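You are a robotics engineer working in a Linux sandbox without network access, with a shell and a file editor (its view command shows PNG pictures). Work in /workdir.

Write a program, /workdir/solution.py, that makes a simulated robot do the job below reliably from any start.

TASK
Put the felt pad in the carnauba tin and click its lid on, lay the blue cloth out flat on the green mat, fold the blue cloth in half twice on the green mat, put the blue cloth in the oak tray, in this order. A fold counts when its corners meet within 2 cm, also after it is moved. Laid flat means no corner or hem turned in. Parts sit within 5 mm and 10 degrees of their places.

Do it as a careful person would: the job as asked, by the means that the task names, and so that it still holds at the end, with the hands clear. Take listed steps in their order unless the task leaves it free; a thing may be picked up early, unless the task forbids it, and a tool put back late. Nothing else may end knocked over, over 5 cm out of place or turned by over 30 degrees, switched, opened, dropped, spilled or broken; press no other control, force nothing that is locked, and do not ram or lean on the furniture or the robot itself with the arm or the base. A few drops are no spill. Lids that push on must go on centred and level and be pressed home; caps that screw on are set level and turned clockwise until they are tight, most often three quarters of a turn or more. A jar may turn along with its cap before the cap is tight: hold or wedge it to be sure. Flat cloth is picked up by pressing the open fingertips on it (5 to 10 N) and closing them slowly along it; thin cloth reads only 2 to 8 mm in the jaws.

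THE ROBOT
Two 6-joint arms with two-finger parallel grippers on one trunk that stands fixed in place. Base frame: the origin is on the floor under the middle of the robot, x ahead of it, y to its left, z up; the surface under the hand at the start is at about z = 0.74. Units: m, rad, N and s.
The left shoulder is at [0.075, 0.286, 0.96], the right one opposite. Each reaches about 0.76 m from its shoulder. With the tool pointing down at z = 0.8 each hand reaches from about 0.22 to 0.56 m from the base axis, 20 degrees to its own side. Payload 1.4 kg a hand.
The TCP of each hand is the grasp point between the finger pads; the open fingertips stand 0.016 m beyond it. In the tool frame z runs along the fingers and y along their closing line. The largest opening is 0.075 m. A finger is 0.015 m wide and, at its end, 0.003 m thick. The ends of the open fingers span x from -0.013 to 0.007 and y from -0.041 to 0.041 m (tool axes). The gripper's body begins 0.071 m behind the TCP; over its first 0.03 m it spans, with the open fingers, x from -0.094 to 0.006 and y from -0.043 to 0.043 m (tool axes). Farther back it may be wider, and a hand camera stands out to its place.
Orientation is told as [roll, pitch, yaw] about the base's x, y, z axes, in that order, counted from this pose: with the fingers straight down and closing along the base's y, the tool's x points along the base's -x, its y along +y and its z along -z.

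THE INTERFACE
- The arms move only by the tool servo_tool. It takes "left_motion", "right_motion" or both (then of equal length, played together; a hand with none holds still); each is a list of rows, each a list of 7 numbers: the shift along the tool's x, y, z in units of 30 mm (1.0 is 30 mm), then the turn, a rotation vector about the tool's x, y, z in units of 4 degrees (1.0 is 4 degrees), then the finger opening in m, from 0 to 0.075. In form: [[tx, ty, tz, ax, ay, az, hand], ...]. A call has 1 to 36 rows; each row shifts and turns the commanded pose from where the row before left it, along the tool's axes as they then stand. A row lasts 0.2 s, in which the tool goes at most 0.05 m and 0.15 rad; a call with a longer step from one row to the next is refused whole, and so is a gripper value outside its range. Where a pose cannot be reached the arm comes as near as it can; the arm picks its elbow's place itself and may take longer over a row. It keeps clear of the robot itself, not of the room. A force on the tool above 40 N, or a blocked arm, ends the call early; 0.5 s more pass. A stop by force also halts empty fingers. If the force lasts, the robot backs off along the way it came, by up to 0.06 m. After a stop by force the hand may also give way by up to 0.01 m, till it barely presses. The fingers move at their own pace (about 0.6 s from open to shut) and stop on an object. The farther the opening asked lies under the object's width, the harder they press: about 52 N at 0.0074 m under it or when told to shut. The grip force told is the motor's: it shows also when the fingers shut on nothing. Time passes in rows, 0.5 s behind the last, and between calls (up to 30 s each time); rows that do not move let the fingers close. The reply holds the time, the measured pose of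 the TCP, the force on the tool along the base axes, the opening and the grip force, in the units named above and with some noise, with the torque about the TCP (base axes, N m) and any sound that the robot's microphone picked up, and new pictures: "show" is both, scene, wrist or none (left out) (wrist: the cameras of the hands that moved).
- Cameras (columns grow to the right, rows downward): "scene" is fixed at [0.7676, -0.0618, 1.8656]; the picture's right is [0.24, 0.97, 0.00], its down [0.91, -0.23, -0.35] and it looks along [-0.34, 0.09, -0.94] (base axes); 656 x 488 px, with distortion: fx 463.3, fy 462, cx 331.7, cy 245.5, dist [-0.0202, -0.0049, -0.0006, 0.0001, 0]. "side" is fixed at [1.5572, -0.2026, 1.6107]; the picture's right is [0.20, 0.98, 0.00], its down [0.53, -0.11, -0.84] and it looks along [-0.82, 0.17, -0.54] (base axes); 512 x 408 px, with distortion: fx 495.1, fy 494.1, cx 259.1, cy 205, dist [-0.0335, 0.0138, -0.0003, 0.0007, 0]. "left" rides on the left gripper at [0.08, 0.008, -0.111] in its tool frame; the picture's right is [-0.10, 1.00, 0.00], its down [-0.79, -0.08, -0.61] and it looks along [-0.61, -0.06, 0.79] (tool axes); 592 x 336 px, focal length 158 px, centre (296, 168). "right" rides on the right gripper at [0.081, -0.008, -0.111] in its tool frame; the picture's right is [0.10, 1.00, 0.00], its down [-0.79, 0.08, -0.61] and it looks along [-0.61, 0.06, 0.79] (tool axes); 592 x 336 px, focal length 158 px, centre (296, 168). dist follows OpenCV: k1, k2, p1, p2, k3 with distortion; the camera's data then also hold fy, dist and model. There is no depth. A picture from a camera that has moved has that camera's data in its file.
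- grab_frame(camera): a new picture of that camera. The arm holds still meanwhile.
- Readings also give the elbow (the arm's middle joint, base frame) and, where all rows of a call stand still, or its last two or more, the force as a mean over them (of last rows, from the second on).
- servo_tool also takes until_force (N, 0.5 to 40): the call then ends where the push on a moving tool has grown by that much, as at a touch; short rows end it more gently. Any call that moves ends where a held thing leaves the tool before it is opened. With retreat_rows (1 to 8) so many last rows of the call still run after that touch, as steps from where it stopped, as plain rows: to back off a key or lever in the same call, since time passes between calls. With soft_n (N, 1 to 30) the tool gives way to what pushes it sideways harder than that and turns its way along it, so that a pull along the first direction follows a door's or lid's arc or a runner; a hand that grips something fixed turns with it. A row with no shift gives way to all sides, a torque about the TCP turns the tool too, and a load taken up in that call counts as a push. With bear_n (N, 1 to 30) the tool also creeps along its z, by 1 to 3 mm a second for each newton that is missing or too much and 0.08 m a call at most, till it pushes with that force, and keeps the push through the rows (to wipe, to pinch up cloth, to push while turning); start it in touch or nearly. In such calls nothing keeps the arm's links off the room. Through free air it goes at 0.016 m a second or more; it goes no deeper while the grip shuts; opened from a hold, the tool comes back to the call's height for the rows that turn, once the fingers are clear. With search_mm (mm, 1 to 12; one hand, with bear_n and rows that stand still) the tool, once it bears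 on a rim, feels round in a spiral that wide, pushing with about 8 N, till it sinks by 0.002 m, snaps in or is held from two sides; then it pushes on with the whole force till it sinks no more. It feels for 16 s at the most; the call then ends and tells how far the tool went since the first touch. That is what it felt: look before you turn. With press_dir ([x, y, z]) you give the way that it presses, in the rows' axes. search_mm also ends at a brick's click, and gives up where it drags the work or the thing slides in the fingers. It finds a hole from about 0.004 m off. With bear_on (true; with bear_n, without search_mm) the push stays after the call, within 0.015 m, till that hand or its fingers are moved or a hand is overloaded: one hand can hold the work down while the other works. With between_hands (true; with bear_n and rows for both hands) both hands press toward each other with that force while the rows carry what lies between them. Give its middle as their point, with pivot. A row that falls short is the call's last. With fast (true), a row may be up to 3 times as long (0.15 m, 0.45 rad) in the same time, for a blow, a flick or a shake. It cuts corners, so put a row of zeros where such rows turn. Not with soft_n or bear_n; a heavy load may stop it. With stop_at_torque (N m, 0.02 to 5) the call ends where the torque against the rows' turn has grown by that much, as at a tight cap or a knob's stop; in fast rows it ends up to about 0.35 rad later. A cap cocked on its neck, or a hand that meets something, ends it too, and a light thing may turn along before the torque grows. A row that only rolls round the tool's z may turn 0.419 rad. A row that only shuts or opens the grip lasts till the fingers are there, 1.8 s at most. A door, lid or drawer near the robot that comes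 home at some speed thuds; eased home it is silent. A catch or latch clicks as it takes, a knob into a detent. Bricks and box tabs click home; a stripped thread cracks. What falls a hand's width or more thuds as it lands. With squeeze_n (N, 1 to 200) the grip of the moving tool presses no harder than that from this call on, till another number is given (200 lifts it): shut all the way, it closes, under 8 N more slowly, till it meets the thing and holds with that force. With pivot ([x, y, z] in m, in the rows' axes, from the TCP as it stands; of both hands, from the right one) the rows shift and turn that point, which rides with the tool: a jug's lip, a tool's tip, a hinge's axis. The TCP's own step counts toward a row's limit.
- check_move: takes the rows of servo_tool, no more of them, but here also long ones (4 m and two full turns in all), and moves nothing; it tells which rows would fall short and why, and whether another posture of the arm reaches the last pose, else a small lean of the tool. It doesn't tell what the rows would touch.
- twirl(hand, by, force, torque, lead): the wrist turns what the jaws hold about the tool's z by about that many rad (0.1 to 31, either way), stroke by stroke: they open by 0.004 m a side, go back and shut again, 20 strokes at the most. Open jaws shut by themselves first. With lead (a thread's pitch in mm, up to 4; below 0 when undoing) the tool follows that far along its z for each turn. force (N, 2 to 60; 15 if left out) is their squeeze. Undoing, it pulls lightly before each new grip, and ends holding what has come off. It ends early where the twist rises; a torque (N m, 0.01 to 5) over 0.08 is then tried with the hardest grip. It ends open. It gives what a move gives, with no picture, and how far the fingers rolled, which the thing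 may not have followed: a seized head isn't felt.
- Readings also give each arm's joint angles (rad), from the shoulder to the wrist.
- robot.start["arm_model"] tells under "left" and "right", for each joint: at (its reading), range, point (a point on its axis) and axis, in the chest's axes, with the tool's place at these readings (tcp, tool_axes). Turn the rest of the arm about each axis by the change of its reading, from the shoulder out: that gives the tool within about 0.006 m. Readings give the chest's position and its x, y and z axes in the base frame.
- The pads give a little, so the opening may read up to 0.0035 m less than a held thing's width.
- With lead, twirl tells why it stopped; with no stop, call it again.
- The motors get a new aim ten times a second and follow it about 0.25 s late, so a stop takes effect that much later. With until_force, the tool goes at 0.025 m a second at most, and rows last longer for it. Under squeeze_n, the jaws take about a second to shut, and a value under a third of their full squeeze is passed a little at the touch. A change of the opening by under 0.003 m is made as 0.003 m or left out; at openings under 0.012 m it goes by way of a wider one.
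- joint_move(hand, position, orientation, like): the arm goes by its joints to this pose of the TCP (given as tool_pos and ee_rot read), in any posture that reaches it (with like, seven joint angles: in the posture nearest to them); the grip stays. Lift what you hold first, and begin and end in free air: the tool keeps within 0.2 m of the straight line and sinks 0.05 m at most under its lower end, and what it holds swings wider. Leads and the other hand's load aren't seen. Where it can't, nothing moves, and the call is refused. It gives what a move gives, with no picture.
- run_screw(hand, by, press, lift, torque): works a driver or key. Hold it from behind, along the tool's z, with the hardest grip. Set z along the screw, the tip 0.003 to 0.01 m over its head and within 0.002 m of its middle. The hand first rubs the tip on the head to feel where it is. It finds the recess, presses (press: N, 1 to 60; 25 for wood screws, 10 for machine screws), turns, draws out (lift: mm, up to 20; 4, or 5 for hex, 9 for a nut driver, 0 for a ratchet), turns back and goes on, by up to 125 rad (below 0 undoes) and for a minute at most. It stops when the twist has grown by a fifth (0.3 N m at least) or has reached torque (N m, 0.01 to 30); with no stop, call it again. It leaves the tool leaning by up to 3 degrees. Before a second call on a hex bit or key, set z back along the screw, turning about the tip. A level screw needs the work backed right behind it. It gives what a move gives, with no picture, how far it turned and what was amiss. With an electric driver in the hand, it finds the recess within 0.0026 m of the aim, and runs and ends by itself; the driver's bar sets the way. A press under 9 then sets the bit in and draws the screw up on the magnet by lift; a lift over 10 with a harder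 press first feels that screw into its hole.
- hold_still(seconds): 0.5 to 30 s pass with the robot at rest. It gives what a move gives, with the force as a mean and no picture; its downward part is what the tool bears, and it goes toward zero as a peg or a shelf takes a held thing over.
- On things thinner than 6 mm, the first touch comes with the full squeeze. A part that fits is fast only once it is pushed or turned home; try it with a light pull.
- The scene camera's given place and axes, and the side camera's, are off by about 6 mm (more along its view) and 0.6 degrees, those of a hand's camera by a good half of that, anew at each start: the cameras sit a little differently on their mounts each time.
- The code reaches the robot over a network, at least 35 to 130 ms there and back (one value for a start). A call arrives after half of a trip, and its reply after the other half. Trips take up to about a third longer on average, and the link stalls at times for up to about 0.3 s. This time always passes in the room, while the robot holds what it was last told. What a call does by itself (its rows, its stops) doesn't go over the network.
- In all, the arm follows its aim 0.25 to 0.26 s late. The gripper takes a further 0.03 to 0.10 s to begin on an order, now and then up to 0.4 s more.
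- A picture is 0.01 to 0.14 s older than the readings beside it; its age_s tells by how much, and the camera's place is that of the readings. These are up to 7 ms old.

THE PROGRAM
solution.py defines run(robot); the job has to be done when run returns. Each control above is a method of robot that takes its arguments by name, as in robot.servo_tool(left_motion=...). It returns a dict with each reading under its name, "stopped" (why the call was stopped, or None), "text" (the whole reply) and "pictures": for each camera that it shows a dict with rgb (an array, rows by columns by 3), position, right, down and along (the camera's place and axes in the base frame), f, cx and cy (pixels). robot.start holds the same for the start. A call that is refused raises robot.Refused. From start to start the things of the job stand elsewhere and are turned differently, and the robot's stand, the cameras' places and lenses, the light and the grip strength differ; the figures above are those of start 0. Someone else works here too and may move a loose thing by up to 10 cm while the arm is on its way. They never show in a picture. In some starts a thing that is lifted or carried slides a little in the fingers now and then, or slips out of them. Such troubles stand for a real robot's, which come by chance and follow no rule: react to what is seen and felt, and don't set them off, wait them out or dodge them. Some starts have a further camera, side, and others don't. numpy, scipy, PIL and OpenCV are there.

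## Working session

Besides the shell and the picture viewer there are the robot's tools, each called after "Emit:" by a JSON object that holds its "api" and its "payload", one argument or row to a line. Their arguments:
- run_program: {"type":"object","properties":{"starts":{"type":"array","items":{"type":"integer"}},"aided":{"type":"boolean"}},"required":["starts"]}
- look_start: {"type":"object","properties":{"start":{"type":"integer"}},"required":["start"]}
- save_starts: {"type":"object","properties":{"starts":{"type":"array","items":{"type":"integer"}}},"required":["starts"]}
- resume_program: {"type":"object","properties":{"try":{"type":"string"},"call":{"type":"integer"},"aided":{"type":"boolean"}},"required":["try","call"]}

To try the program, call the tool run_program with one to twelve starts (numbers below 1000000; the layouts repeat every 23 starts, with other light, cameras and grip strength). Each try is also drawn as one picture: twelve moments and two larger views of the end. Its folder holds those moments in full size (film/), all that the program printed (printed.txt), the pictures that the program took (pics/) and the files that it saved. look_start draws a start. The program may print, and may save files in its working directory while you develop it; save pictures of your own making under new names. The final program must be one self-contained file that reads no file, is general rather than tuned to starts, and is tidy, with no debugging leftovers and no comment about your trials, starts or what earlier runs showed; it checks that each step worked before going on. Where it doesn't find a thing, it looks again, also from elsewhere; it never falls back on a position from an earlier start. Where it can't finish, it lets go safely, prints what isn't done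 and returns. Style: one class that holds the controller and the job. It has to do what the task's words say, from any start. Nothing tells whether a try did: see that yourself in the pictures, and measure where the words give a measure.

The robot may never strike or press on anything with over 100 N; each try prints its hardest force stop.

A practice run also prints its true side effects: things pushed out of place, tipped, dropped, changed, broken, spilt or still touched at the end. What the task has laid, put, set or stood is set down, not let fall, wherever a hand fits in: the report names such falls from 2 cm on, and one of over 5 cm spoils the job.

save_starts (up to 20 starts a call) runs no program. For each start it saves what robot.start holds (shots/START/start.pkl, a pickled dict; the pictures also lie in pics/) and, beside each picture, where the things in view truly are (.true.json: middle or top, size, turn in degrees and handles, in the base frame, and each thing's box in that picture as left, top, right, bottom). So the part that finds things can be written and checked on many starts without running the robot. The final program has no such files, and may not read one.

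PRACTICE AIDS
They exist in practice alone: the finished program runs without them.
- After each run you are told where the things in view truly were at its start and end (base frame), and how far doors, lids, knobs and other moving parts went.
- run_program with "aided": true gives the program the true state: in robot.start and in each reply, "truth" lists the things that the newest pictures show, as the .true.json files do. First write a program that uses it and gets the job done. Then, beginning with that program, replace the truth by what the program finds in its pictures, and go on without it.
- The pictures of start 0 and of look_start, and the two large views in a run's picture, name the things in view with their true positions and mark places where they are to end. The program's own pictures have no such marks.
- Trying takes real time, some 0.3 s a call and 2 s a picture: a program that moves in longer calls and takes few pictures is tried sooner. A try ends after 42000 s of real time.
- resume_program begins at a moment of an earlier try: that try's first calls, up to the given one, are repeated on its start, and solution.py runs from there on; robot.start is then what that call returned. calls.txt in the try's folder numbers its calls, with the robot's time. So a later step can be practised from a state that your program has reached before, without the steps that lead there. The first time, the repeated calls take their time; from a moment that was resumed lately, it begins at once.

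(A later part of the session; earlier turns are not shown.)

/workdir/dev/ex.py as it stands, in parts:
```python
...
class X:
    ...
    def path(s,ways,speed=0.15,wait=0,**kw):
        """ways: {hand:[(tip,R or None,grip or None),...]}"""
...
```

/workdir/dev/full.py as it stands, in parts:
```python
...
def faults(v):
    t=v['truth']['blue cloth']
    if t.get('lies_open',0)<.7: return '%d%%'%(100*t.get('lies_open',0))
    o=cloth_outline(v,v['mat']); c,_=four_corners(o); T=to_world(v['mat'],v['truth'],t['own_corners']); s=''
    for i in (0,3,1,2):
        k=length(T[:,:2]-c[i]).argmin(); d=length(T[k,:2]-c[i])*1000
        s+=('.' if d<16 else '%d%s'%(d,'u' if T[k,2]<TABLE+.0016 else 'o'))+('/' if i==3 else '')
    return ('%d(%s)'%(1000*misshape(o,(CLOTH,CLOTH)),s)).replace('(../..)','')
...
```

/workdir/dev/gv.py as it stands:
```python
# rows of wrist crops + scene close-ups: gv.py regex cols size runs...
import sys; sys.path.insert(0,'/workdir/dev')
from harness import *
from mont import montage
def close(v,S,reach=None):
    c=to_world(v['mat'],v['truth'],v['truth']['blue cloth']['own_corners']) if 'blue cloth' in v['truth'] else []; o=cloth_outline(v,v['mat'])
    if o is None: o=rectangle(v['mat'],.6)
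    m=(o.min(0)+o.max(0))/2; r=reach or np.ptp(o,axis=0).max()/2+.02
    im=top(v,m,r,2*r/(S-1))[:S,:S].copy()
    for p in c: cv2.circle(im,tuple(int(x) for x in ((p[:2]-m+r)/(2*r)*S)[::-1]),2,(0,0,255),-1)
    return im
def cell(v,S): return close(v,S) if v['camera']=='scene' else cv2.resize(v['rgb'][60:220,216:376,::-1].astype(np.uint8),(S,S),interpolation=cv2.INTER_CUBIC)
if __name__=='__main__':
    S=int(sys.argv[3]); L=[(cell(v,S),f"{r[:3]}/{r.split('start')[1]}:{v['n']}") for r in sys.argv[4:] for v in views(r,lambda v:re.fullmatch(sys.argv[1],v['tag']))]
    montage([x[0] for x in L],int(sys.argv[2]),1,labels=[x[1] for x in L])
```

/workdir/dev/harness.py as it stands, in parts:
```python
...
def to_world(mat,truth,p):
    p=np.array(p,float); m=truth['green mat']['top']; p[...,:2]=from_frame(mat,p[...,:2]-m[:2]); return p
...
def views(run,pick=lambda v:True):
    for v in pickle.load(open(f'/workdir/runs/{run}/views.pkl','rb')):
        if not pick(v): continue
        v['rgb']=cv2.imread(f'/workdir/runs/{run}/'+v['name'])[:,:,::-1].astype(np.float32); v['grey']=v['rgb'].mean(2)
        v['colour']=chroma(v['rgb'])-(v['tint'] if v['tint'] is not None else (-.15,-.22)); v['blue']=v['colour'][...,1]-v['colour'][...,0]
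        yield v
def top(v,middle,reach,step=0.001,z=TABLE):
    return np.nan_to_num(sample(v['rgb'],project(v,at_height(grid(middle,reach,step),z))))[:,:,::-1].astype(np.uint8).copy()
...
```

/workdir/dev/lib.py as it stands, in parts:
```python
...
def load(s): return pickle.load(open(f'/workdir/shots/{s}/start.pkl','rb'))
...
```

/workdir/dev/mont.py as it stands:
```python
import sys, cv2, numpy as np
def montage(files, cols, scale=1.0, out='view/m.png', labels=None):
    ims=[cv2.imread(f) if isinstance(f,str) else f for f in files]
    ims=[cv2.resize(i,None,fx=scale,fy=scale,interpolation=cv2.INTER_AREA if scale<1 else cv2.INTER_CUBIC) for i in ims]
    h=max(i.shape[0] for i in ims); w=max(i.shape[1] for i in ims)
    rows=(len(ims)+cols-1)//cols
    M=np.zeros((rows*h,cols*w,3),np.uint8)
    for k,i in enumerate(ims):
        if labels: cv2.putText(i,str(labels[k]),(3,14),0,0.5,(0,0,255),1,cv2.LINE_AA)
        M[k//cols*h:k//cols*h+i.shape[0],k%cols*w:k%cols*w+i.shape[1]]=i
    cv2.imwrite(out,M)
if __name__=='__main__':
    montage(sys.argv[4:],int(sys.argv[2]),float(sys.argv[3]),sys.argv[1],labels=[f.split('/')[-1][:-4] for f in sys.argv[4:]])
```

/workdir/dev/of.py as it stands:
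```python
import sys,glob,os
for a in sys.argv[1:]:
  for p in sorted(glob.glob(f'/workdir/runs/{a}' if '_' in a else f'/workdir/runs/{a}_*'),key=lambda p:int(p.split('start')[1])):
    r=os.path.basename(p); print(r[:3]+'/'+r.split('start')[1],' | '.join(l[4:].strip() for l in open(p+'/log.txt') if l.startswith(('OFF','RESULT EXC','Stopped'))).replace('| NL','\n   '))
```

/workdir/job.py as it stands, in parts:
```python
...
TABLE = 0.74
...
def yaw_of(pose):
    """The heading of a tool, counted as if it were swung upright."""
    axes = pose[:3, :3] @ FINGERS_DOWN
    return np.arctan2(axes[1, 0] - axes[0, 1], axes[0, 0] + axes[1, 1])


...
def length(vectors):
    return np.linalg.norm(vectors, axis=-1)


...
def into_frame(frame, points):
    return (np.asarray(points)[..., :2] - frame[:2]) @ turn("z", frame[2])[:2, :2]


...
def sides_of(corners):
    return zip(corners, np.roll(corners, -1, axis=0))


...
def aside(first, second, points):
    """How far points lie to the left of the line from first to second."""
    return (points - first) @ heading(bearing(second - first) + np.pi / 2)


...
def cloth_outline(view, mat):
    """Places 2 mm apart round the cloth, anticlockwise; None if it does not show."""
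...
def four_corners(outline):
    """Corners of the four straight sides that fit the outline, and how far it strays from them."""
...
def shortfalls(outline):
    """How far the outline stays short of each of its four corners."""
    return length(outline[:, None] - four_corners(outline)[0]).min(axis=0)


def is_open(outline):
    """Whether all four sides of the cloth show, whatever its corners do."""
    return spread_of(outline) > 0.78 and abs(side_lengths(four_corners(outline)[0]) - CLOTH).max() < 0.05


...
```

```bash
cd /workdir; python dev/of.py 189 | sed 's/ | / /g'
```

```text
189/0 t93 [0,0,18] 3+H41% 32ao46% 1H43% ~~ai50% 03++ao47% 1~ai63% 03+ao15(../31u.) S22(../29u.) 12Uo27(34o./47o52o) 03+aiL14(19o./.16o) S15(32o./..) S12(17o./..) S12(20o./..) LT EXC Exception('cap')
189/1 t92 [0,0,18] 3H39% 3~ai51% 21ao6 NP4 FP4 
    #148 t254 z[1,7,8,13] 0.97 mid l2 r0 f1 #171 [[3,-1,8],[3,-2,5]] m4 sw #178  m4 s [[1,2,7],[2,2,10]] l12 [23,15] [28,22] r12 e [[2,-2]] t0.3 #230 saw 23 n88 s[-2,4] =15/20 [[2,3,2],[10,-9,4],[-2,-2,18]] STOW li 14 #251 saw 17 n81 s[3,0] =16/22 [[1,1,4],[6,-11,6],[-10,-8,18]] DONE t434
189/2 t90 [0,0,18] xH36% ~0ao46% 30ai11 S11 S14(../19o.) 30Uo27(../38o59o) 21+ai7 NP5 FP4 
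    #228 t418 z[10,1,7,2] 0.97 mid l1 r1 f1 #251 [[3,-1,6],[3,1,2]] m8 sw #258  m7 s [[-2,3,2],[1,2,7]] l4 [24,14] [17,17] r57 e [[-3,-3]] t0.2 #320 saw 11 n53 s[-17,5] =163/163 [[-2,2,1],[0,0,2],[-148,-68,4]] STOW li 163 #341 saw 16 n85 s[-6,4] =18/18 [[1,-3,1],[0,-8,1],[-17,-5,2]] DONE t597
189/3 t90 [0,0,18] 3++H31% 32ao37% ~H33% 13ao46% 03ai27(24u./.31o) 12ao14(../.22o) S11 S15 S15 03Uo18(../21o29o) S18(../21o29o) 12Uo19(../28o.) S19(../28o.) 03+ai28 12ao9 LT EXC Exception('cap')
189/4 t111 [0,0,18] xH43% ~3aiL64% 10ao29(../.42u) 23+aiL7 NP3 FP3 
    #206 t335 z[5,1,6,9] 0.97 mid l2 r4 f1 #228 [[-15,3,3],[3,3,6]] m5 sw #235  m6 s [[-3,3,6],[-4,-15,2]] l41 [19,0] [19,18] r55 the end of the cloth would not stay in the fingers 2H25% ~0ai28% 23ao17(.17o/.19u) S9 S8 LT EXC Exception('cap')
189/6 t97 [0,0,18] 3+H34% 21ao60% 31+ai48% 32ao8 NP4 
    #205 t335 z[1,1,3,7] 0.98 mid l-1 r-5 f1 #229 [[4,-3,5],[12,9,5]] m7 sw #236  m7 s [[-6,13,5],[5,3,4]] l4 [7,-1] [-8,-15] r14 e [[4,0]] t0.1 #291 saw 46 n36 s[4,-26] =139/139 [[-6,15,6],[-1,-3,4],[-96,-91,3]] STOW li 141 #313 saw 48 n87 s[17,14] =51/53 [[-10,4,13],[6,-11,-1],[27,-31,-2]] DONE t521
189/8 t91 [0,0,18] 3H33% 32ao60(89u./61o41o) 30ai60(23u50o/46u.) 21ao18(.22o/40u.) S23(.23o/40u.) 30Uo27(44o./17o.) 21+aiL36(49u./..) 30+ao23(46o./..) S24(47o./..) 21Uo36(../56o24o) 30ai10(../17o.) S11 S11 30Uo32(19o./37u35o) LT EXC Exception('cap')
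189/12 t97 [0,0,18] xH25% ~0aiL36% 20+ai53% 10ao48(89o./16o.) ~0!?ai48(89o./16o.) 30ao45(83o./19o.) 2~ai47(82o./16o.) 30ao14(../17o.) FP7 NP3 
    #289 t502 z[6,1,2,5] 0.98 mid l2 r-1 f1 #312 [[1,1,5],[3,-5,3]] m8 sw #319  m8 s [[2,4,4],[-1,2,5]] l21 [13,23] [9,26] r15 e [[-5,0]] t0.1 #377 saw 16 n94 s[-6,-7] =14/18 [[2,3,1],[13,0,1],[-1,0,12]] STOW li 15 li 15 #407 saw 16 n78 s[-3,7] =16/18 [[2,0,2],[12,-5,0],[-4,-4,8]] DONE t721
189/15 t94 [0,0,18] 3H38% 32+ao54(.46o/.44o) 32ao11 FP6 NP5 
    #168 t274 z[1,4,2,4] 0.97 mid l-3 r0 f1 #191 [[-4,-2,4],[2,4,4]] m8 sw #198  m9 s [[-4,2,5],[1,-4,4]] l7 [24,5] [24,19] r7 e [[0,-2]] t0.2 #251 saw 18 n90 s[-4,1] =11/13 [[0,2,1],[4,-2,5],[-3,7,10]] STOW li 11 #273 saw 8 n78 s[-3,-6] =10/12 [[0,1,2],[3,-5,6],[-6,1,11]] DONE t455
189/16 t90 [0,0,18] ~H36% x0ao41% 10+ai16 S15 NP7 FP5 
    #178 t317 z[4,2,1,5] 0.96 mid l-11 r1 f1 #204 [] m53 the first fold is crooked 10+aiL18(.29u/..) NP14(.37u/..) S17(.25u/..) S15(.32u/..) 23Ui27(40o38o/..) 10+ao11(../16o.) FP8 NP5 
    #329 t611 z[1,1,1,7] 0.97 mid l5 r-1 f1 #350 [[3,-5,0],[3,-3,6]] m6 sw #357  m8 s [[4,3,6],[6,3,1]] l11 [26,15] [14,18] r8 e [[5,-2]] t0.6 #412 saw 14 n86 s[-14,7] =15/19 [[3,5,1],[14,-2,13],[-1,0,14]] STOW li 16 #437 saw 5 n93 s[-7,0] =15/21 [[1,0,8],[4,-14,15],[-8,-10,16]] DONE t802
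189/17 t93 [0,0,18] ~++H36% 32ao40% 3H38% 3~ao64(82u./84u.) 32ai67% 01ao14 NP4 FP3 
    #250 t422 z[3,1,4,1] 0.98 mid l2 r-1 f1 #273 [[2,2,2],[2,4,0]] m4 sw #280  m4 s [[3,-2,0],[-3,1,3]] l0 [23,13] [19,19] l0 [18,8] [17,16] l0 [17,5] [16,13] the finger would not go under the hem 0H28% 03ai31(.27u/.77o) LT EXC Exception('cap')
189/21 t92 [0,0,18] ~H31% ~0ai43% 30ao47(.19u/55o.) 21+ai9 NP5 FP2 
    #189 t303 z[6,4,5,1] 0.97 mid l1 r1 f1 #215 [[2,-9,3],[-2,-4,7]] m8 sw #222  m10 s [[4,-1,7],[9,1,2]] l8 [25,19] [24,17] r14 e [[0,0]] t0.2 #277 saw 11 n90 s[-10,4] =6/14 [[3,-1,6],[-2,2,13],[-1,-1,14]] STOW li 6 li 6 #304 saw 11 n79 s[-5,-2] =9/15 [[2,-2,6],[-4,-4,14],[-8,-3,12]] DONE t502
```

```bash
cd /workdir && cat dev/show.sh; cat dev/sc.py; sh dev/show.sh 189_start2 300 320; sh dev/show.sh 189_start17 290 325
```

```text
awk -v a=$2 -v b=$3 '/^#/{n=substr($1,2)+0; if(n>=a&&n<=b) print}' /workdir/runs/$1/log.txt | sed 's/  */ /g;s/0\././g;s/ sweep//;s/stopped in row/STOP/;s/; the commanded.*//'
# sc.py cols run:from-to ... : all wrist pictures of the scoops in that range
import sys; sys.path.insert(0,'/workdir/dev')
from gv import *
L=[];N=[]
for r in sys.argv[2:]:
    r,_,ns=r.partition(':'); a,b=map(int,ns.split('-'))
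    for v in views(r,lambda v:a<=v['n']<=b and v['camera']!='scene'):
        L.append(cv2.resize(v['rgb'][60:240,186:406,::-1].astype(np.uint8),(264,216),interpolation=cv2.INTER_CUBIC)); N.append(r.split('start')[1]+':%d %s %s'%(v['n'],v['camera'][0],v.get('label','')))
montage(L,int(sys.argv[1]),1,labels=N)
#300 t526+2.2 scoop r[ .294 -.084 .778] F[ 0 -2 1] w75.0 g0 
#301 t527+1.0 settle r[ .293 -.084 .773] F[ 0 -1 0] w75.0 g0 
#303 t529+2.2 scoop r[ .319 -.12 .773] F[0 0 0] w75.0 g0 
#304 t532+2.8 scoop r[ .296 -.118 .753] F[1 0 2] w8.3 g0 
#305 t533+1.0 r[ .296 -.117 .753] F[0 0 1] w4.1 g0 
#306 t534+.9 r[ .296 -.118 .753] F[0 0 0] w1.8 g57 
#308 t535+1.4 l[ .322 -.017 .781] F[ 0 -2 0] w2.2 g4 r[ .308 -.12 .786] F[ 1 3 -3] w1.8 g57 
#309 t539+4.0 l[ .455 -.03 .815] F[-1 1 -1] w2.2 g4 r[ .45 -.137 .812] F[-2 1 0] w1.8 g57 
#312 t542+3.1 l[ .565 -.044 .762] F[-4 1 -1] w2.2 g4 r[ .558 -.15 .764] F[0 1 0] w1.8 g57 
#313 t543+.9 settle l[ .566 -.046 .761] F[-2 0 0] w2.2 g4 r[ .558 -.151 .761] F[0 0 0] w1.8 g57 
#314 t544+1.0 settle r[ .557 -.152 .757] F[1 1 0] w1.8 g57 
#317 t545+1.4 l[ .583 -.048 .766] F[ 2 -2 0] w39.7 g0 r[ .573 -.153 .764] F[1 0 0] w4.0 g0 
#318 t547+1.6 l[ .609 -.049 .792] F[-3 2 0] w39.7 g0 r[ .601 -.157 .797] F[4 0 0] w4.0 g0 
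#319 t553+6.4 park l[.182 .551 .98 ] F[0 1 0] w75.0 g0 r[ .183 -.551 .98 ] F[0 0 1] w75.0 g0 
#290 t498+.7 r[ .316 -.049 .747] F[ 0 -1 3] w1.1 g12 
#291 t500+1.0 r[ .314 -.053 .758] F[-2 0 0] w1.1 g13 
#292 t501+1.4 take_end r[ .324 -.036 .794] F[-2 -1 -1] w9.7 g12 
#293 t502+.7 scoop l[.289 .095 .781] F[1 0 0] w74.9 g0 
#296 t504+1.9 scoop l[.297 .093 .791] F[ 0 -1 0] w74.9 g0 left hand out of reach, approached as far as the arm can: row 6 (row 6: the arm would meet the robot's body; short by .001 m and .052 rad)
#297 t504+.8 aim_here l[.297 .093 .791] F[0 1 0] w74.9 g0 
#298 t505+.8 aim_here r[ .325 -.035 .794] F[0 0 0] w9.7 g13 
#300 t508+2.8 scoop l[.329 .056 .775] F[-1 -1 0] w74.9 g0 
#301 t510+2.2 scoop l[.305 .063 .754] F[0 0 0] w7.9 g0 
#302 t511+1.3 l[.305 .064 .753] F[ 0 1 -1] w5.8 g0 
#303 t513+1.7 l[.305 .064 .754] F[0 0 0] w.7 g0 
#305 t515+2.3 scoop l[.304 .064 .778] F[0 0 0] w74.9 g0 STOP 8 (left hand): the arm was blocked (arm near the robot's body)
#306 t516+.8 aim_here l[.304 .064 .778] F[ 1 -1 0] w74.9 g0 stops so far: 1
#307 t517+.9 aim_here r[ .324 -.035 .794] F[-1 0 0] w9.7 g12 stops so far: 1
#308 t518+.8 scoop r[ .322 -.036 .798] F[-1 0 -1] w9.7 g12 stops so far: 1
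#309 t520+1.7 scoop l[.29 .083 .781] F[-1 1 1] w74.9 g0 stops so far: 1
#312 t522+2.0 scoop l[.293 .091 .789] F[1 0 2] w74.9 g0 left hand out of reach, approached as far as the arm can: row 6 (row 6: the arm would meet the robot's body; short by .003 m and .122 rad) stops so far: 1
#313 t522+.8 aim_here l[.293 .091 .789] F[0 0 0] w74.9 g0 stops so far: 1
#314 t523+.8 aim_here r[ .323 -.036 .797] F[-2 0 1] w9.7 g12 stops so far: 1
#316 t526+3.3 scoop l[.324 .059 .775] F[ 0 -2 0] w74.9 g0 stops so far: 1
#317 t529+2.1 scoop l[.302 .064 .757] F[0 1 0] w7.9 g0 left hand out of reach, approached as far as the arm can: row 8 (row 8: the arm would meet the robot's body; short by .005 m and .0 rad) stops so far: 1
#318 t529+.8 aim_here l[.303 .064 .757] F[1 0 0] w7.9 g0 stops so far: 1
#319 t530+.8 aim_here r[ .323 -.036 .798] F[-1 -1 0] w9.7 g12 stops so far: 1
#320 t531+1.2 l[.303 .064 .757] F[ 0 0 -1] w5.4 g0 stops so far: 1
#321 t533+1.6 l[.303 .064 .757] F[0 1 0] w2.2 g0 stops so far: 1
#323 t535+2.0 scoop l[.31 .063 .778] F[ 0 -1 1] w74.9 g0 STOP 7 (left hand): the arm was blocked (arm near the robot's body)
#324 t536+.8 aim_here l[.309 .063 .777] F[ 0 0 -1] w74.9 g0 stops so far: 2
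#325 t536+.7 aim_here r[ .323 -.036 .798] F[0 0 0] w9.7 g12 stops so far: 2
```

```bash
cd /workdir && python dev/sc.py 5 189_start2:270-316 189_start6:250-288
```

```text
(no output)
```

View /workdir/view/m.png

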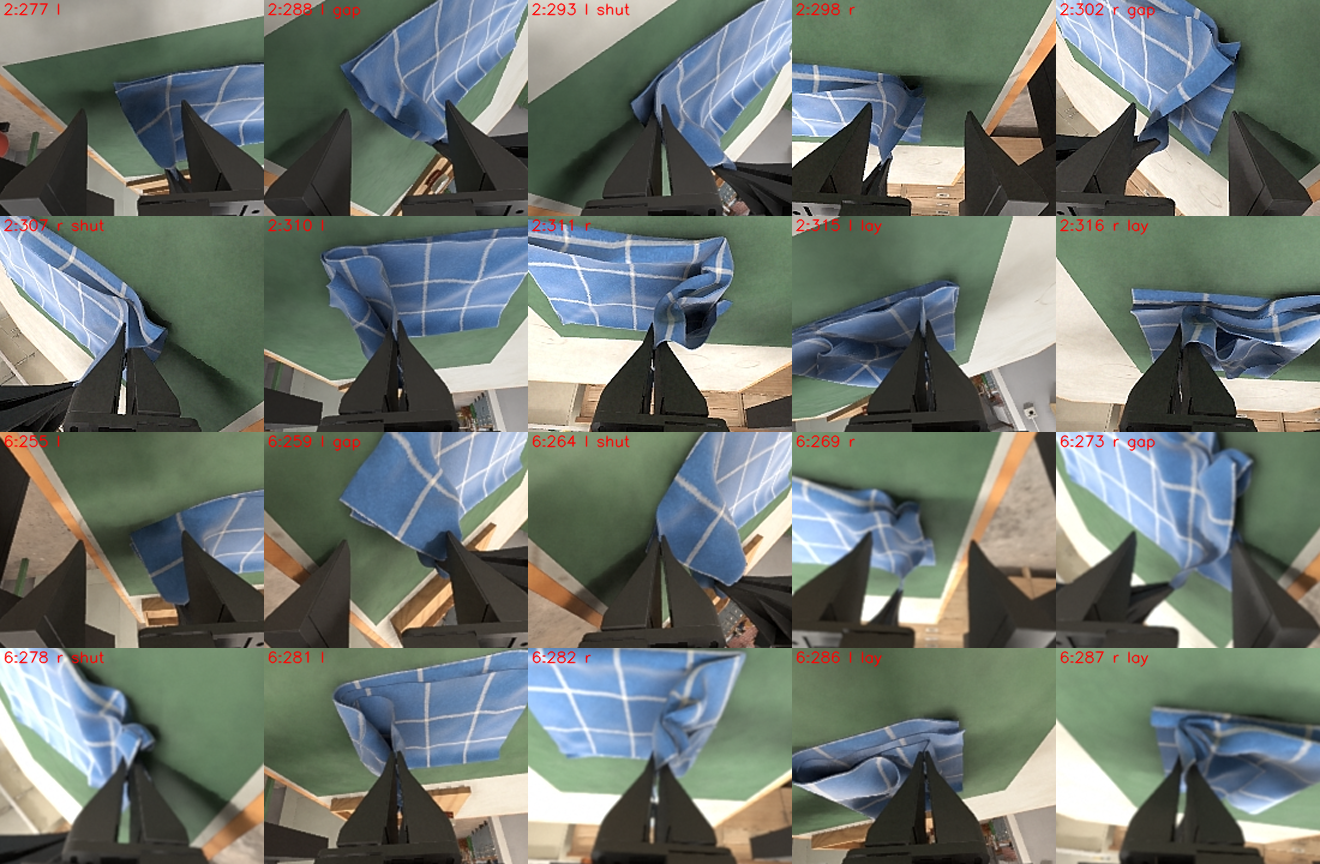

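```bash
cd /workdir && cat dev/hv.py; cat dev/gv.py; python dev/hv.py 6 '189_start3:^(a|U|S)'
```

```text
# hv.py cols runs: labelled 'ar' pictures and the last scene picture
import sys; sys.path.insert(0,'/workdir/dev')
from gv import *
L=[];N=[]
for r in sys.argv[2:]:
    r,_,pat=r.partition(':')
    for v in views(r,lambda v:v['tag'] in('ar','f1','f2') and re.search(pat,v.get('label','f2')+v['camera'])):
        L.append(close(v,240) if v['camera']=='scene' else cv2.resize(v['rgb'][70:250,176:416,::-1].astype(np.uint8),(320,240),interpolation=cv2.INTER_CUBIC)); N.append(r[:3]+' '+v.get('label','')+' '+v['camera'][0])
L and montage(L,int(sys.argv[1]),1,labels=N)
# rows of wrist crops + scene close-ups: gv.py regex cols size runs...
import sys; sys.path.insert(0,'/workdir/dev')
from harness import *
from mont import montage
def close(v,S,reach=None):
    c=to_world(v['mat'],v['truth'],v['truth']['blue cloth']['own_corners']) if 'blue cloth' in v['truth'] else []; o=cloth_outline(v,v['mat'])
    if o is None: o=rectangle(v['mat'],.6)
    m=(o.min(0)+o.max(0))/2; r=reach or np.ptp(o,axis=0).max()/2+.02
    im=top(v,m,r,2*r/(S-1))[:S,:S].copy()
    for p in c: cv2.circle(im,tuple(int(x) for x in ((p[:2]-m+r)/(2*r)*S)[::-1]),2,(0,0,255),-1)
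    return im
def cell(v,S): return close(v,S) if v['camera']=='scene' else cv2.resize(v['rgb'][60:220,216:376,::-1].astype(np.uint8),(S,S),interpolation=cv2.INTER_CUBIC)
if __name__=='__main__':
    S=int(sys.argv[3]); L=[(cell(v,S),f"{r[:3]}/{r.split('start')[1]}:{v['n']}") for r in sys.argv[4:] for v in views(r,lambda v:re.fullmatch(sys.argv[1],v['tag']))]
    montage([x[0] for x in L],int(sys.argv[2]),1,labels=[x[1] for x in L])
```

View /workdir/view/m.png

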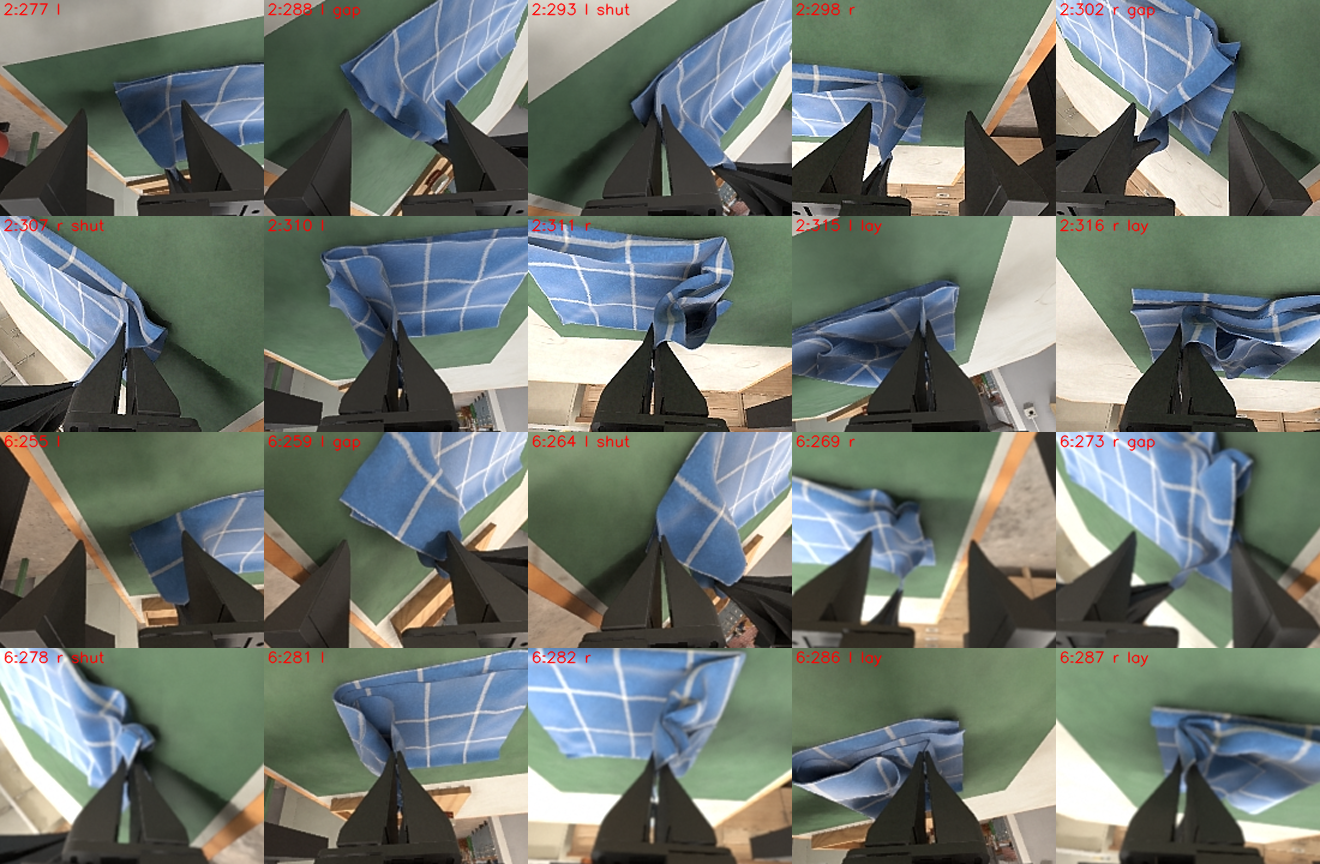

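```bash
cd /workdir && cat > dev/fv.py <<'E'
# fv.py cols size run:from-to ... scene close-ups
import sys; sys.path.insert(0,'/workdir/dev')
from gv import *
L=[];N=[]
for r in sys.argv[3:]:
    r,_,ns=r.partition(':'); a,b=map(int,(ns or '0-99999').split('-'))
    for v in views(r,lambda v:a<=v['n']<=b and v['camera']=='scene' and v['mat'] is not None):
        L.append(close(v,int(sys.argv[2]))); N.append(r.split('start')[1]+':%d %s'%(v['n'],v['tag']))
montage(L,int(sys.argv[1]),1,labels=N)
E
python dev/fv.py 5 300 189_start3:185-400 189_start0:230-400
```

```text
(no output)
```

View /workdir/view/m.png

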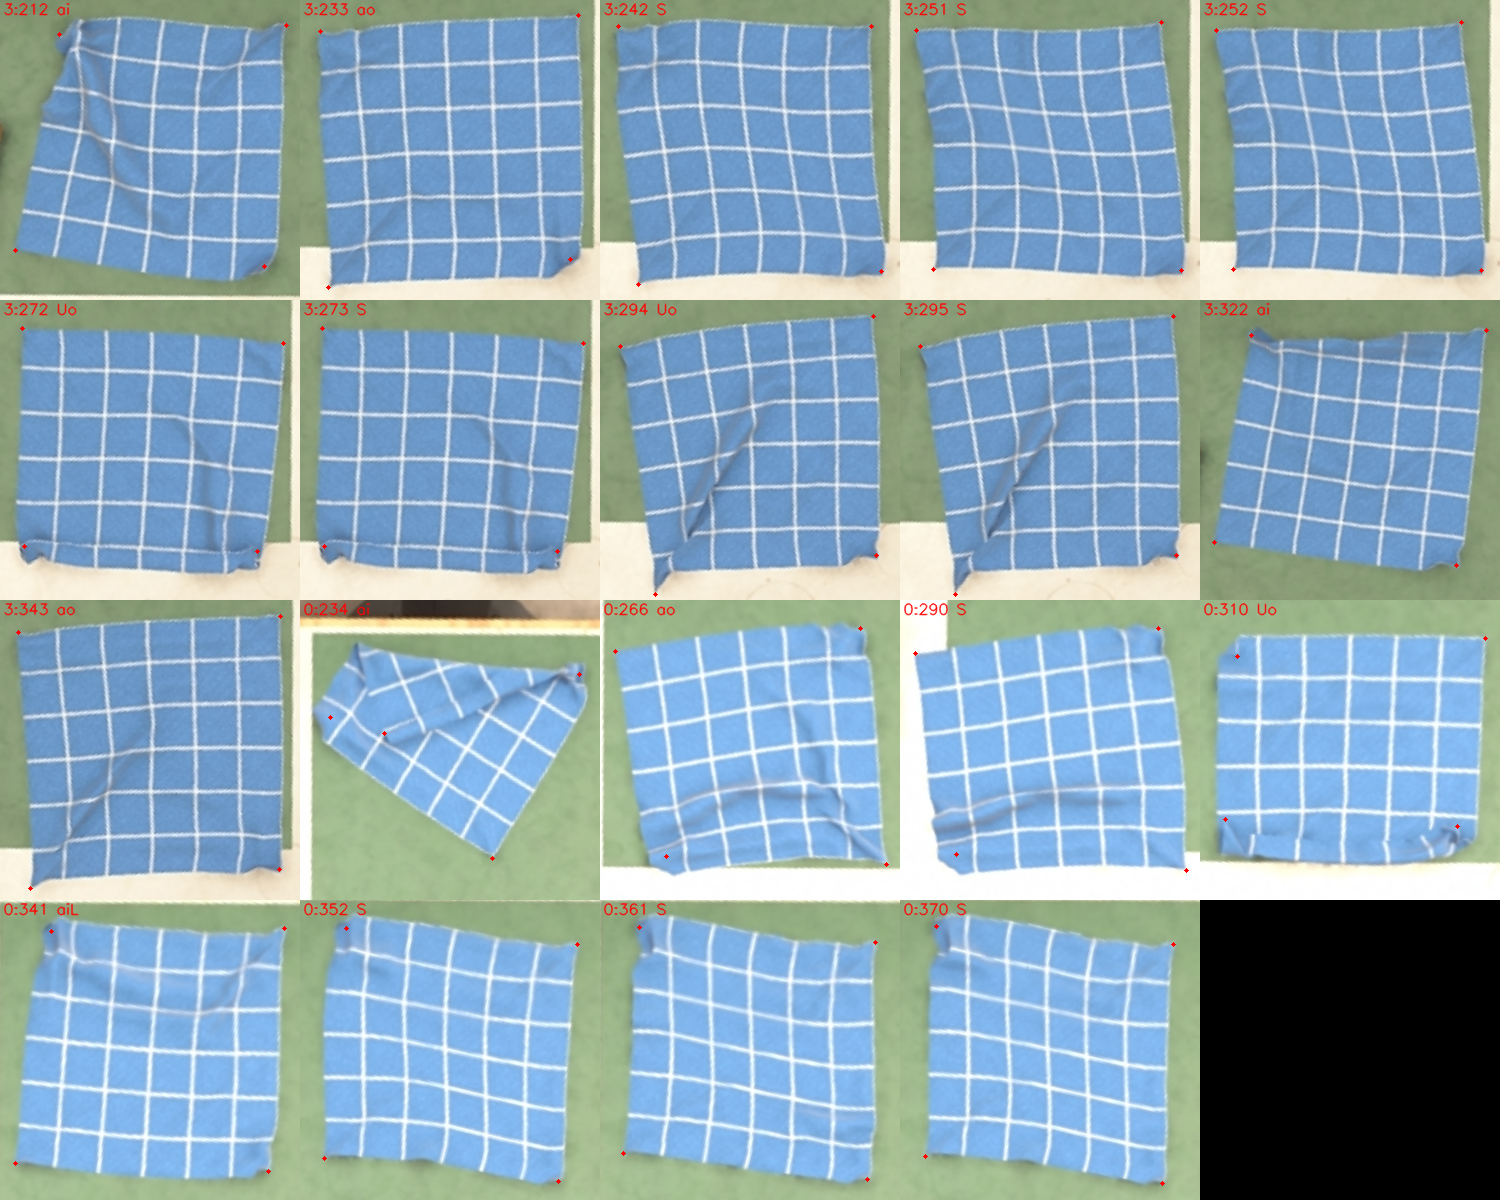

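```bash
cd /workdir && cat > dev/le.py <<'E'
import sys,glob; sys.path.insert(0,'/workdir/dev')
from gv import *
L=[];N=[]
for p in sorted(glob.glob('/workdir/runs/%s_*'%sys.argv[1])):
    r=os.path.basename(p); V=list(views(r,lambda v:v['tag']=='le' or re.match('[aU][io]',v['tag'])))
    for i,v in enumerate(V):
        if v['camera']=='scene' and v['tag'][0]=='a' and v['truth']['blue cloth'].get('lies_open',0)>.75 and V[i-1]['tag']=='le':
            T=to_world(v['mat'],v['truth'],v['truth']['blue cloth']['own_corners'])
            for w in V[i-2:i]:
                h=w['camera']; P=w['hands'][h]; k=length(T-P[:3,3]).argmin(); T0=to_world(w['mat'],w['truth'],w['truth']['blue cloth']['own_corners'])[k]
                a=cv2.resize(w['rgb'][125:195,261:331,::-1].astype(np.uint8),(120,120),interpolation=cv2.INTER_CUBIC)
                b=top(v,P[:2,3],.045,.09/119)[:120,:120]
                fr=np.r_[P[:2,3],yaw_of(P)]; q=np.r_[into_frame(fr,T0),T0[2]-TABLE]*1000; q1=np.r_[into_frame(fr,T[k]),T[k,2]-TABLE]*1000
                im=np.hstack([a,b]); cv2.putText(im,'%d,%d,%d > %d,%d,%d'%(*q,*q1),(2,115),0,.42,(0,255,255),1)
                L.append(im); N.append(r.split('start')[1]+':%d %s%s'%(v['n'],v['tag'],h[0]))
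print(len(L)); montage(L[:60],6,1,labels=N[:60])
E
python dev/le.py 189
```

```text
58
```

View /workdir/view/m.png

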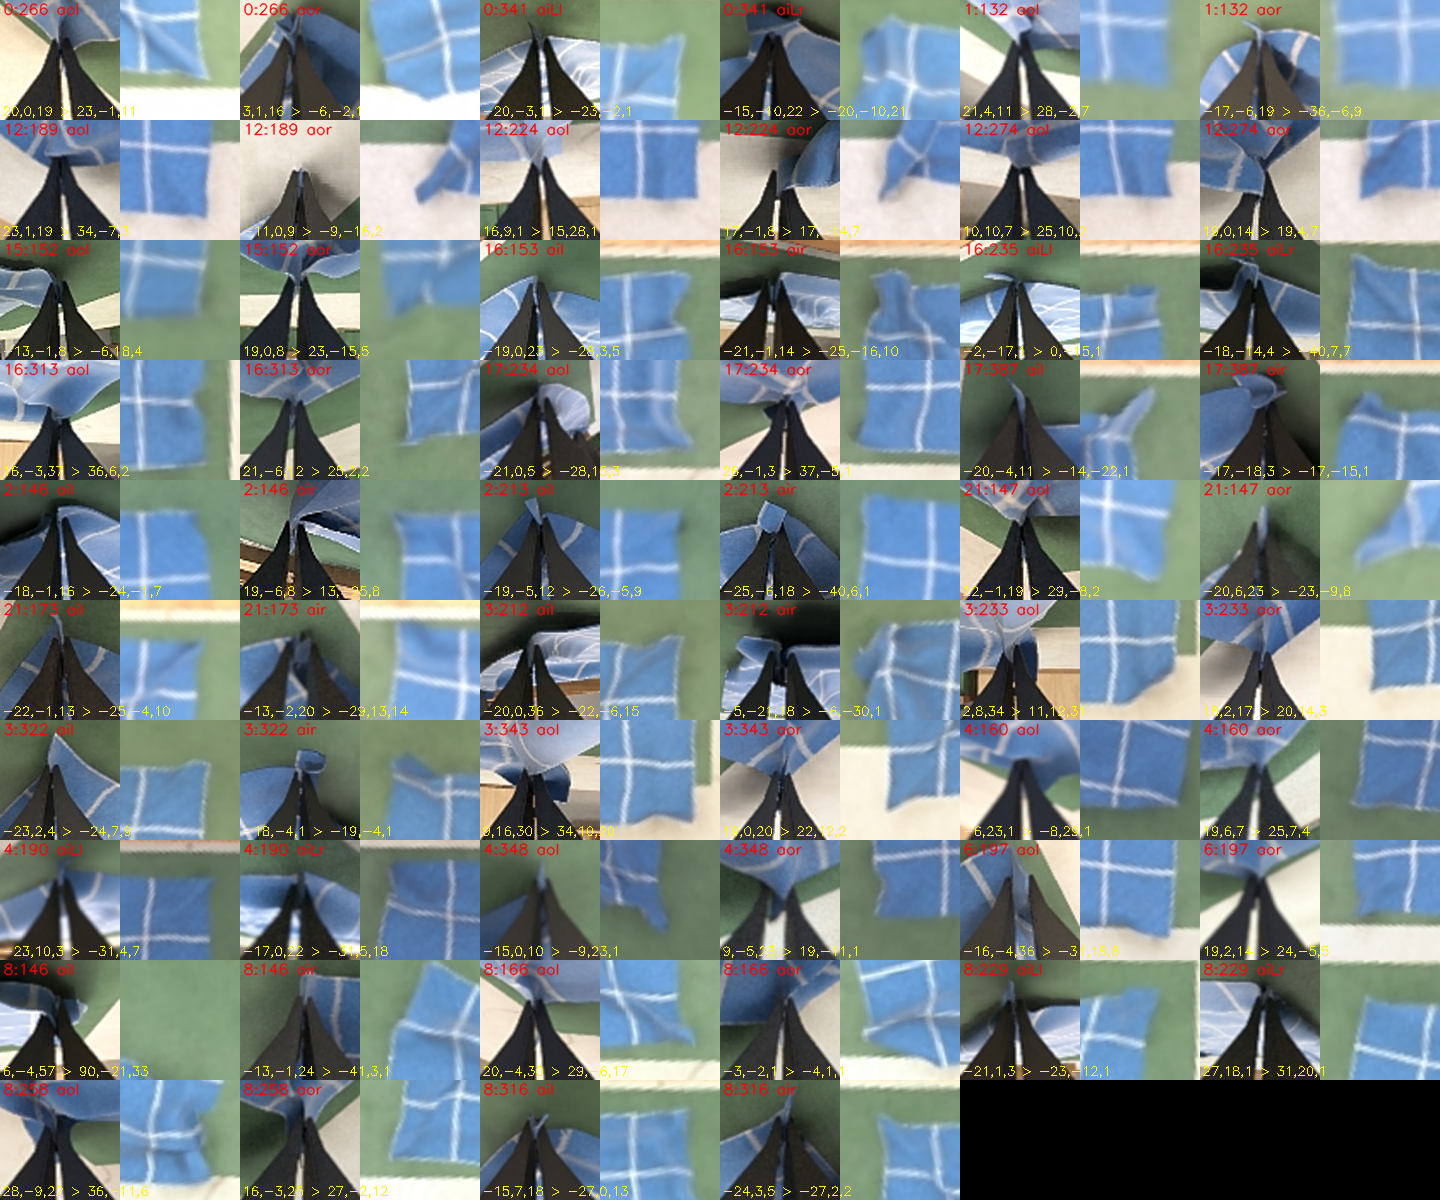

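```bash
cd /workdir && python dev/of.py 174 182 185 | sed 's/ | / /g' | grep -v '^ ' | sed 's/ t[0-9]* \[[-0-9,]*\]//; s/ LT EXC.*/ CAP/' | grep -E 'S[0-9]|U[0-9]|CAP' | cut -c1-520
```

```text
174/3 3H36% 32?a65% 01a16 S11 NP7 FP5 NP3 
174/6 3H33% ~xa56% 21+a22(../.22o) S19(../.23o) 30+U26 21+a10 S15 FP8 NP6 
174/12 xH22% ~0a37% 10a37(.46o/33o19o) 23a35(.31o/.16u) 10a39(.18o/.18o) 23a40(.17o/.26o) 10a31(.31o/..) 23a42(../.20u) 10a37 23a44(.20u/.24u) 10a34(.20o/.18u) 23a35(.18u/.17u) 10a32(.21u/..) 2H31% 2xa28% 2H28% 2xa28% 2H27% 2xa25% 2H22% 2~a53% 10a31(22u19u/16u34o) 23a44(35u./..) 10a31(35u21o/19u.) 23a41(33u21o/.34o) 10a29(33u18o/.20o) 23?a37(44u17o/..) 10a31(36u24o/..) 23a39(45u27u/..) CAP
174/13 3+H37% ~1?a39% 32a36% 31a48% 21a47% 3H36% 3x?a40% ~3a55% 23a22(.25u/..) S14 NP7 FP6 
174/18 2H35% ~xa59% 30a16(../.22u) FP9(../.29o) S8 S10 21+U21(../19o29o) S26(../33o36o) 30+a13 NP6 FP5 
174/20 2H39% ~xa61% 30+a7 S14 NP5 FP5 NP4 
174/22 3H41% 3~a46% 32a45% 3xa44% 32a44% 1H28% 1xa56% 03a12 S8 NP5 FP5 
182/3 3+?H40% 32a39% 1H32% 1~+a52% 23a17(22o24o/..) S18(22o18o/..) FP15(16o18o/..) NP9 10+a23(../.38o) S11 S14 NP6 FP3 
182/4 x+H34% ~0a46% 10a27(16o30o/..) 23a16(.29o/..) S12(.23o/..) 10U40(../52o30o) 23+a32 10?a30% ~+H26% 23a49% 30+a24(17o./..) S24(../.17u) NP8 FP8 21a12 CAP
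182/5 xH42% ~3a68% 30a10 S11 NP8 FP7 
182/7 ~+H26% ~0a53% 30a11(../22u19o) S13(../17u.) FP6(../17u.) NP5(../16u.) 
182/8 3H33% 3~a52% 21+a11(.17o/..) S11(.17o/..) 30++U28(../.62o) 21a13 S10 S10 NP11 FP7 
182/15 3H34% 32a68% 32a42(.78o/.41o) ~1a36(.78o/..) 32+a68% 01?a30% 1++H34% ~~a39% ~1a67% 20a48% 30a15(.22o/..) S13(.20o/..) 21U32(48o38o/.25u) CAP
182/17 3+H36% 32a41% 3~a48% 01a32(.74u/74u57o) 32a31(.37u/36u78o) ~1a45(.63u/37o69o) 32a30(.62u/29u17o) 01a12(.31o/24u.) S18(.24o/34u.) S16(.23u/31u.) 32U34(26o./36o33o) 01a10(19o./..) S12 S12(19o./..) 32U19(34o./21u.) CAP
182/21 ~H36% ~0a62% 30a9 S11 S11 FP10 NP4 
185/3 3H44% 3xa64% 21a21(.37o/..) S13(../.21o) S28(.19o/.25u) 30a12 NP7 FP4 
185/5 xH31% ~0a35% 30a24(29o./..) S21(20o./..) NP16 FP6 NP5 
185/6 3H36% 31a48% 0H28% 0xa59% 03a16(25u./..) S16(28u./..) 03U33(../38o38o) 12+a16(../35o.) S15(../34o.) 12U26(39u./50o23o) 03a11(23u./.20o) S16(32u./..) S16(32u./..) 12U23(30o./29o.) CAP
185/7 ~H30% ~0a46% 23a60% 10+a12(.16o/..) S26(.16o/.35o) 23++!?a11 NP5 FP5 NP4 FP6 
185/8 3H40% 3~a66% ~~a69% 32+a16(29o./..) S16(28o./..) 01++U68% 32a11(../24u.) S11 FP7 NP5 
185/9 3H37% 3xa77(63u./107u.) 30a13 S10 S10 NP12 FP6 NP4 
185/21 ~H28% ~0a41% 30a31(32o./16o.) 21a7 S8(../17o.) S9 NP7 FP4 
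```

```bash
cd /workdir && cat > dev/tr.py <<'E'
import sys,glob,collections; sys.path.insert(0,'/workdir/dev')
from harness import *
out=[]
for b in sys.argv[1:]:
  for p in sorted(glob.glob('/workdir/runs/%s_*'%b)):
    r=os.path.basename(p)
    if not os.path.exists(p+'/views.pkl'): continue
    ST=pickle.load(open(p+'/states.pkl','rb')); seq=[]
    for v in views(r,lambda v:v['camera']=='scene' and re.fullmatch('[aUSPH][ioL]*',v['tag'])):
        t=v['truth']['blue cloth']; o=cloth_outline(v,v['mat']); T=to_world(v['mat'],v['truth'],t['own_corners'])
        g=ST[v['n']-1]['grips']
        seq.append(dict(r=r,n=v['n'],tag=v['tag'],o=o,T=T,open=t.get('lies_open',0),grips=[x[:2,3] for x in g.values() if x is not None]))
    out.append(seq)
pickle.dump(out,open('/workdir/dev/tr.pkl','wb'))
E
ls runs | sed 's/_.*//' | uniq -c | awk '$1>=8{printf "%s ",$2}'; time python dev/tr.py 157 167 171 174 182 185 189
```

```text
014 017 034 064 065 066 068 069 098 157 167 174 182 185 189 
real	0m43.117s
user	0m37.377s
sys	0m5.782s
```

```bash
cd /workdir && cat > dev/tr2.py <<'E'
import sys,glob,collections; sys.path.insert(0,'/workdir/dev')
from harness import *
D=pickle.load(open('/workdir/dev/tr.pkl','rb'))
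def local(o,lo=.03,hi=.12):
    c=four_corners(o)[0]; gaps=abs(np.array([aside(a,b,o) for a,b in sides_of(c)])).argmin(0); res=[]
    for i in range(4):
        d=length(o-c[i]); ls=[]
        for s in (i-1)%4,i:
            P=o[(gaps==s)&(d>lo)&(d<hi)].astype(np.float32)*1000
            if len(P)<5: ls=None; break
            dx,dy,x,y=cv2.fitLine(P,cv2.DIST_L1,0,.01,.01).ravel(); ls.append([dy,-dx,(dx*y-dy*x)/1000])
        x=np.cross(*ls) if ls else None
        res.append(x[:2]/x[2] if ls and abs(x[2])>.7 else c[i])
    return np.array(res)
def state(s):
    if s['open']<.75 or not is_open(s['o']): return None
    c=four_corners(s['o'])[0]; l=local(s['o']); k=length(s['T'][:,None,:2]-c).argmin(1)
    if len(set(k))<4: return None
    d=length(s['T'][:,:2]-l[k])*1000; s['d']=d; s['sg']=shortfalls(s['o'])[k]*1000; s['sl']=length(s['o'][:,None]-l).min(0)[k]*1000
    return ['.' if x<16 else ('u' if z<TABLE+.0016 else 'o')+('' if x<30 else '+') for x,z in zip(d,s['T'][:,2])]
if __name__=='__main__':
  C=collections.defaultdict(collections.Counter); A=collections.defaultdict(list); pts=[]
  for seq in D:
    st=[state(s) for s in seq]
    for s,x in zip(seq,st):
        if x: pts+=list(zip(s['d'],s['sg'],s['sl'],1000*(s['T'][:,2]-TABLE)))
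    for i in range(1,len(seq)):
        a,b,tag=st[i-1],st[i],seq[i]['tag'][0]
        if not a: continue
        A[tag,'clean' if set(a)=={'.'} else 'fault'].append(bool(b) and set(b)=={'.'})
        for k in range(4):
            if tag in'aU': role='held' if min(length(g-seq[i-1]['T'][k,:2]) for g in seq[i]['grips'])<.09 else 'trail'
            elif tag=='S': role='aim' if k==seq[i-1]['sg'].argmax() and seq[i]['n']-seq[i-1]['n']>2 else 'other'
            else: role=''
            C[tag,role,a[k]][b[k][0] if b else 'X']+=1
  for k in sorted(C): print(k,dict(C[k]))
  for k in sorted(A): print(k,sum(A[k]),len(A[k]))
  pts=np.array(pts)
  for lo,hi in (0,8),(8,12),(12,16),(16,20),(20,25),(25,35),(35,99):
    m=(pts[:,0]>=lo)&(pts[:,0]<hi); print(lo,hi,m.sum(),'global',np.percentile(pts[m,1],[5,25,50,75,95]).round(1),'local',np.percentile(pts[m,2],[5,25,50,75,95]).round(1),'z',np.percentile(pts[m,3],[25,50,75]).round())
E
python dev/tr2.py
```

```text
('H', '', '.') {'X': 91}
('H', '', 'u+') {'X': 1}
('P', '', '.') {'.': 608, 'u': 1, 'o': 2}
('P', '', 'o') {'.': 7, 'o': 2}
('P', '', 'o+') {'.': 2}
('P', '', 'u') {'u': 8, '.': 2}
('P', '', 'u+') {'o': 1, 'u': 3}
('S', 'aim', '.') {'.': 109, 'o': 7, 'X': 3}
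('S', 'aim', 'o') {'u': 1, '.': 5, 'o': 11}
('S', 'aim', 'o+') {'X': 2, '.': 1, 'o': 9, 'u': 4}
('S', 'aim', 'u') {'.': 5, 'u': 5}
('S', 'aim', 'u+') {'u': 10, 'o': 1, 'X': 2}
('S', 'other', '.') {'X': 15, '.': 476, 'u': 3, 'o': 2}
('S', 'other', 'o') {'o': 10, '.': 14, 'X': 2, 'u': 1}
('S', 'other', 'o+') {'X': 2, 'o': 7}
('S', 'other', 'u') {'X': 2, '.': 3, 'u': 3, 'o': 1}
('S', 'other', 'u+') {'u': 7, '.': 1}
('U', 'held', '.') {'X': 43, '.': 6, 'o': 13}
('U', 'held', 'o') {'o': 1, 'X': 3}
('U', 'held', 'o+') {'X': 4}
('U', 'held', 'u+') {'X': 2}
('U', 'trail', '.') {'X': 37, '.': 12}
('U', 'trail', 'o') {'u': 2, 'X': 4, '.': 2}
('U', 'trail', 'o+') {'u': 1, 'o': 1, 'X': 1}
('U', 'trail', 'u') {'X': 1, 'o': 1}
('U', 'trail', 'u+') {'X': 9, 'o': 1}
('a', 'held', '.') {'.': 51, 'X': 8, 'o': 6, 'u': 1}
('a', 'trail', '.') {'.': 55, 'X': 7, 'u': 2}
('a', 'trail', 'o') {'X': 1}
('a', 'trail', 'u') {'.': 1}
('H', 'clean') 0 22
('H', 'fault') 0 1
('P', 'clean') 133 136
('P', 'fault') 10 23
('S', 'clean') 82 91
('S', 'fault') 21 90
('U', 'clean') 0 8
('U', 'fault') 0 28
('a', 'clean') 20 31
('a', 'fault') 1 2
0 8 1464 global [ 0.7  1.8  3.5  5.7 10. ] local [0.7 2.  3.4 5.  7.9] z [1. 4. 7.]
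8 12 225 global [ 0.5  1.5  4.1  7.  15.7] local [ 0.7  1.7  3.6  7.9 11.1] z [ 2.  8. 13.]
12 16 95 global [ 0.6  2.7  5.1  9.9 17.3] local [ 0.7  2.7  5.4  9.4 13.4] z [ 2.  9. 16.]
16 20 51 global [ 1.   4.1  9.1 13.2 17.2] local [ 1.   4.9 10.5 11.6 15.7] z [ 1.  6. 15.]
20 25 40 global [ 2.3  7.7 13.8 20.9 23.4] local [ 1.4  7.3 11.1 13.5 18.7] z [ 1. 11. 18.]
25 35 42 global [ 0.9  3.2  8.8 12.4 33.9] local [ 0.4  2.   4.  10.4 26.7] z [ 1.  3. 19.]
35 99 53 global [ 6.9 13.  24.3 27.5 35.4] local [ 2.8 12.  19.8 23.9 26.6] z [1. 2. 9.]
```

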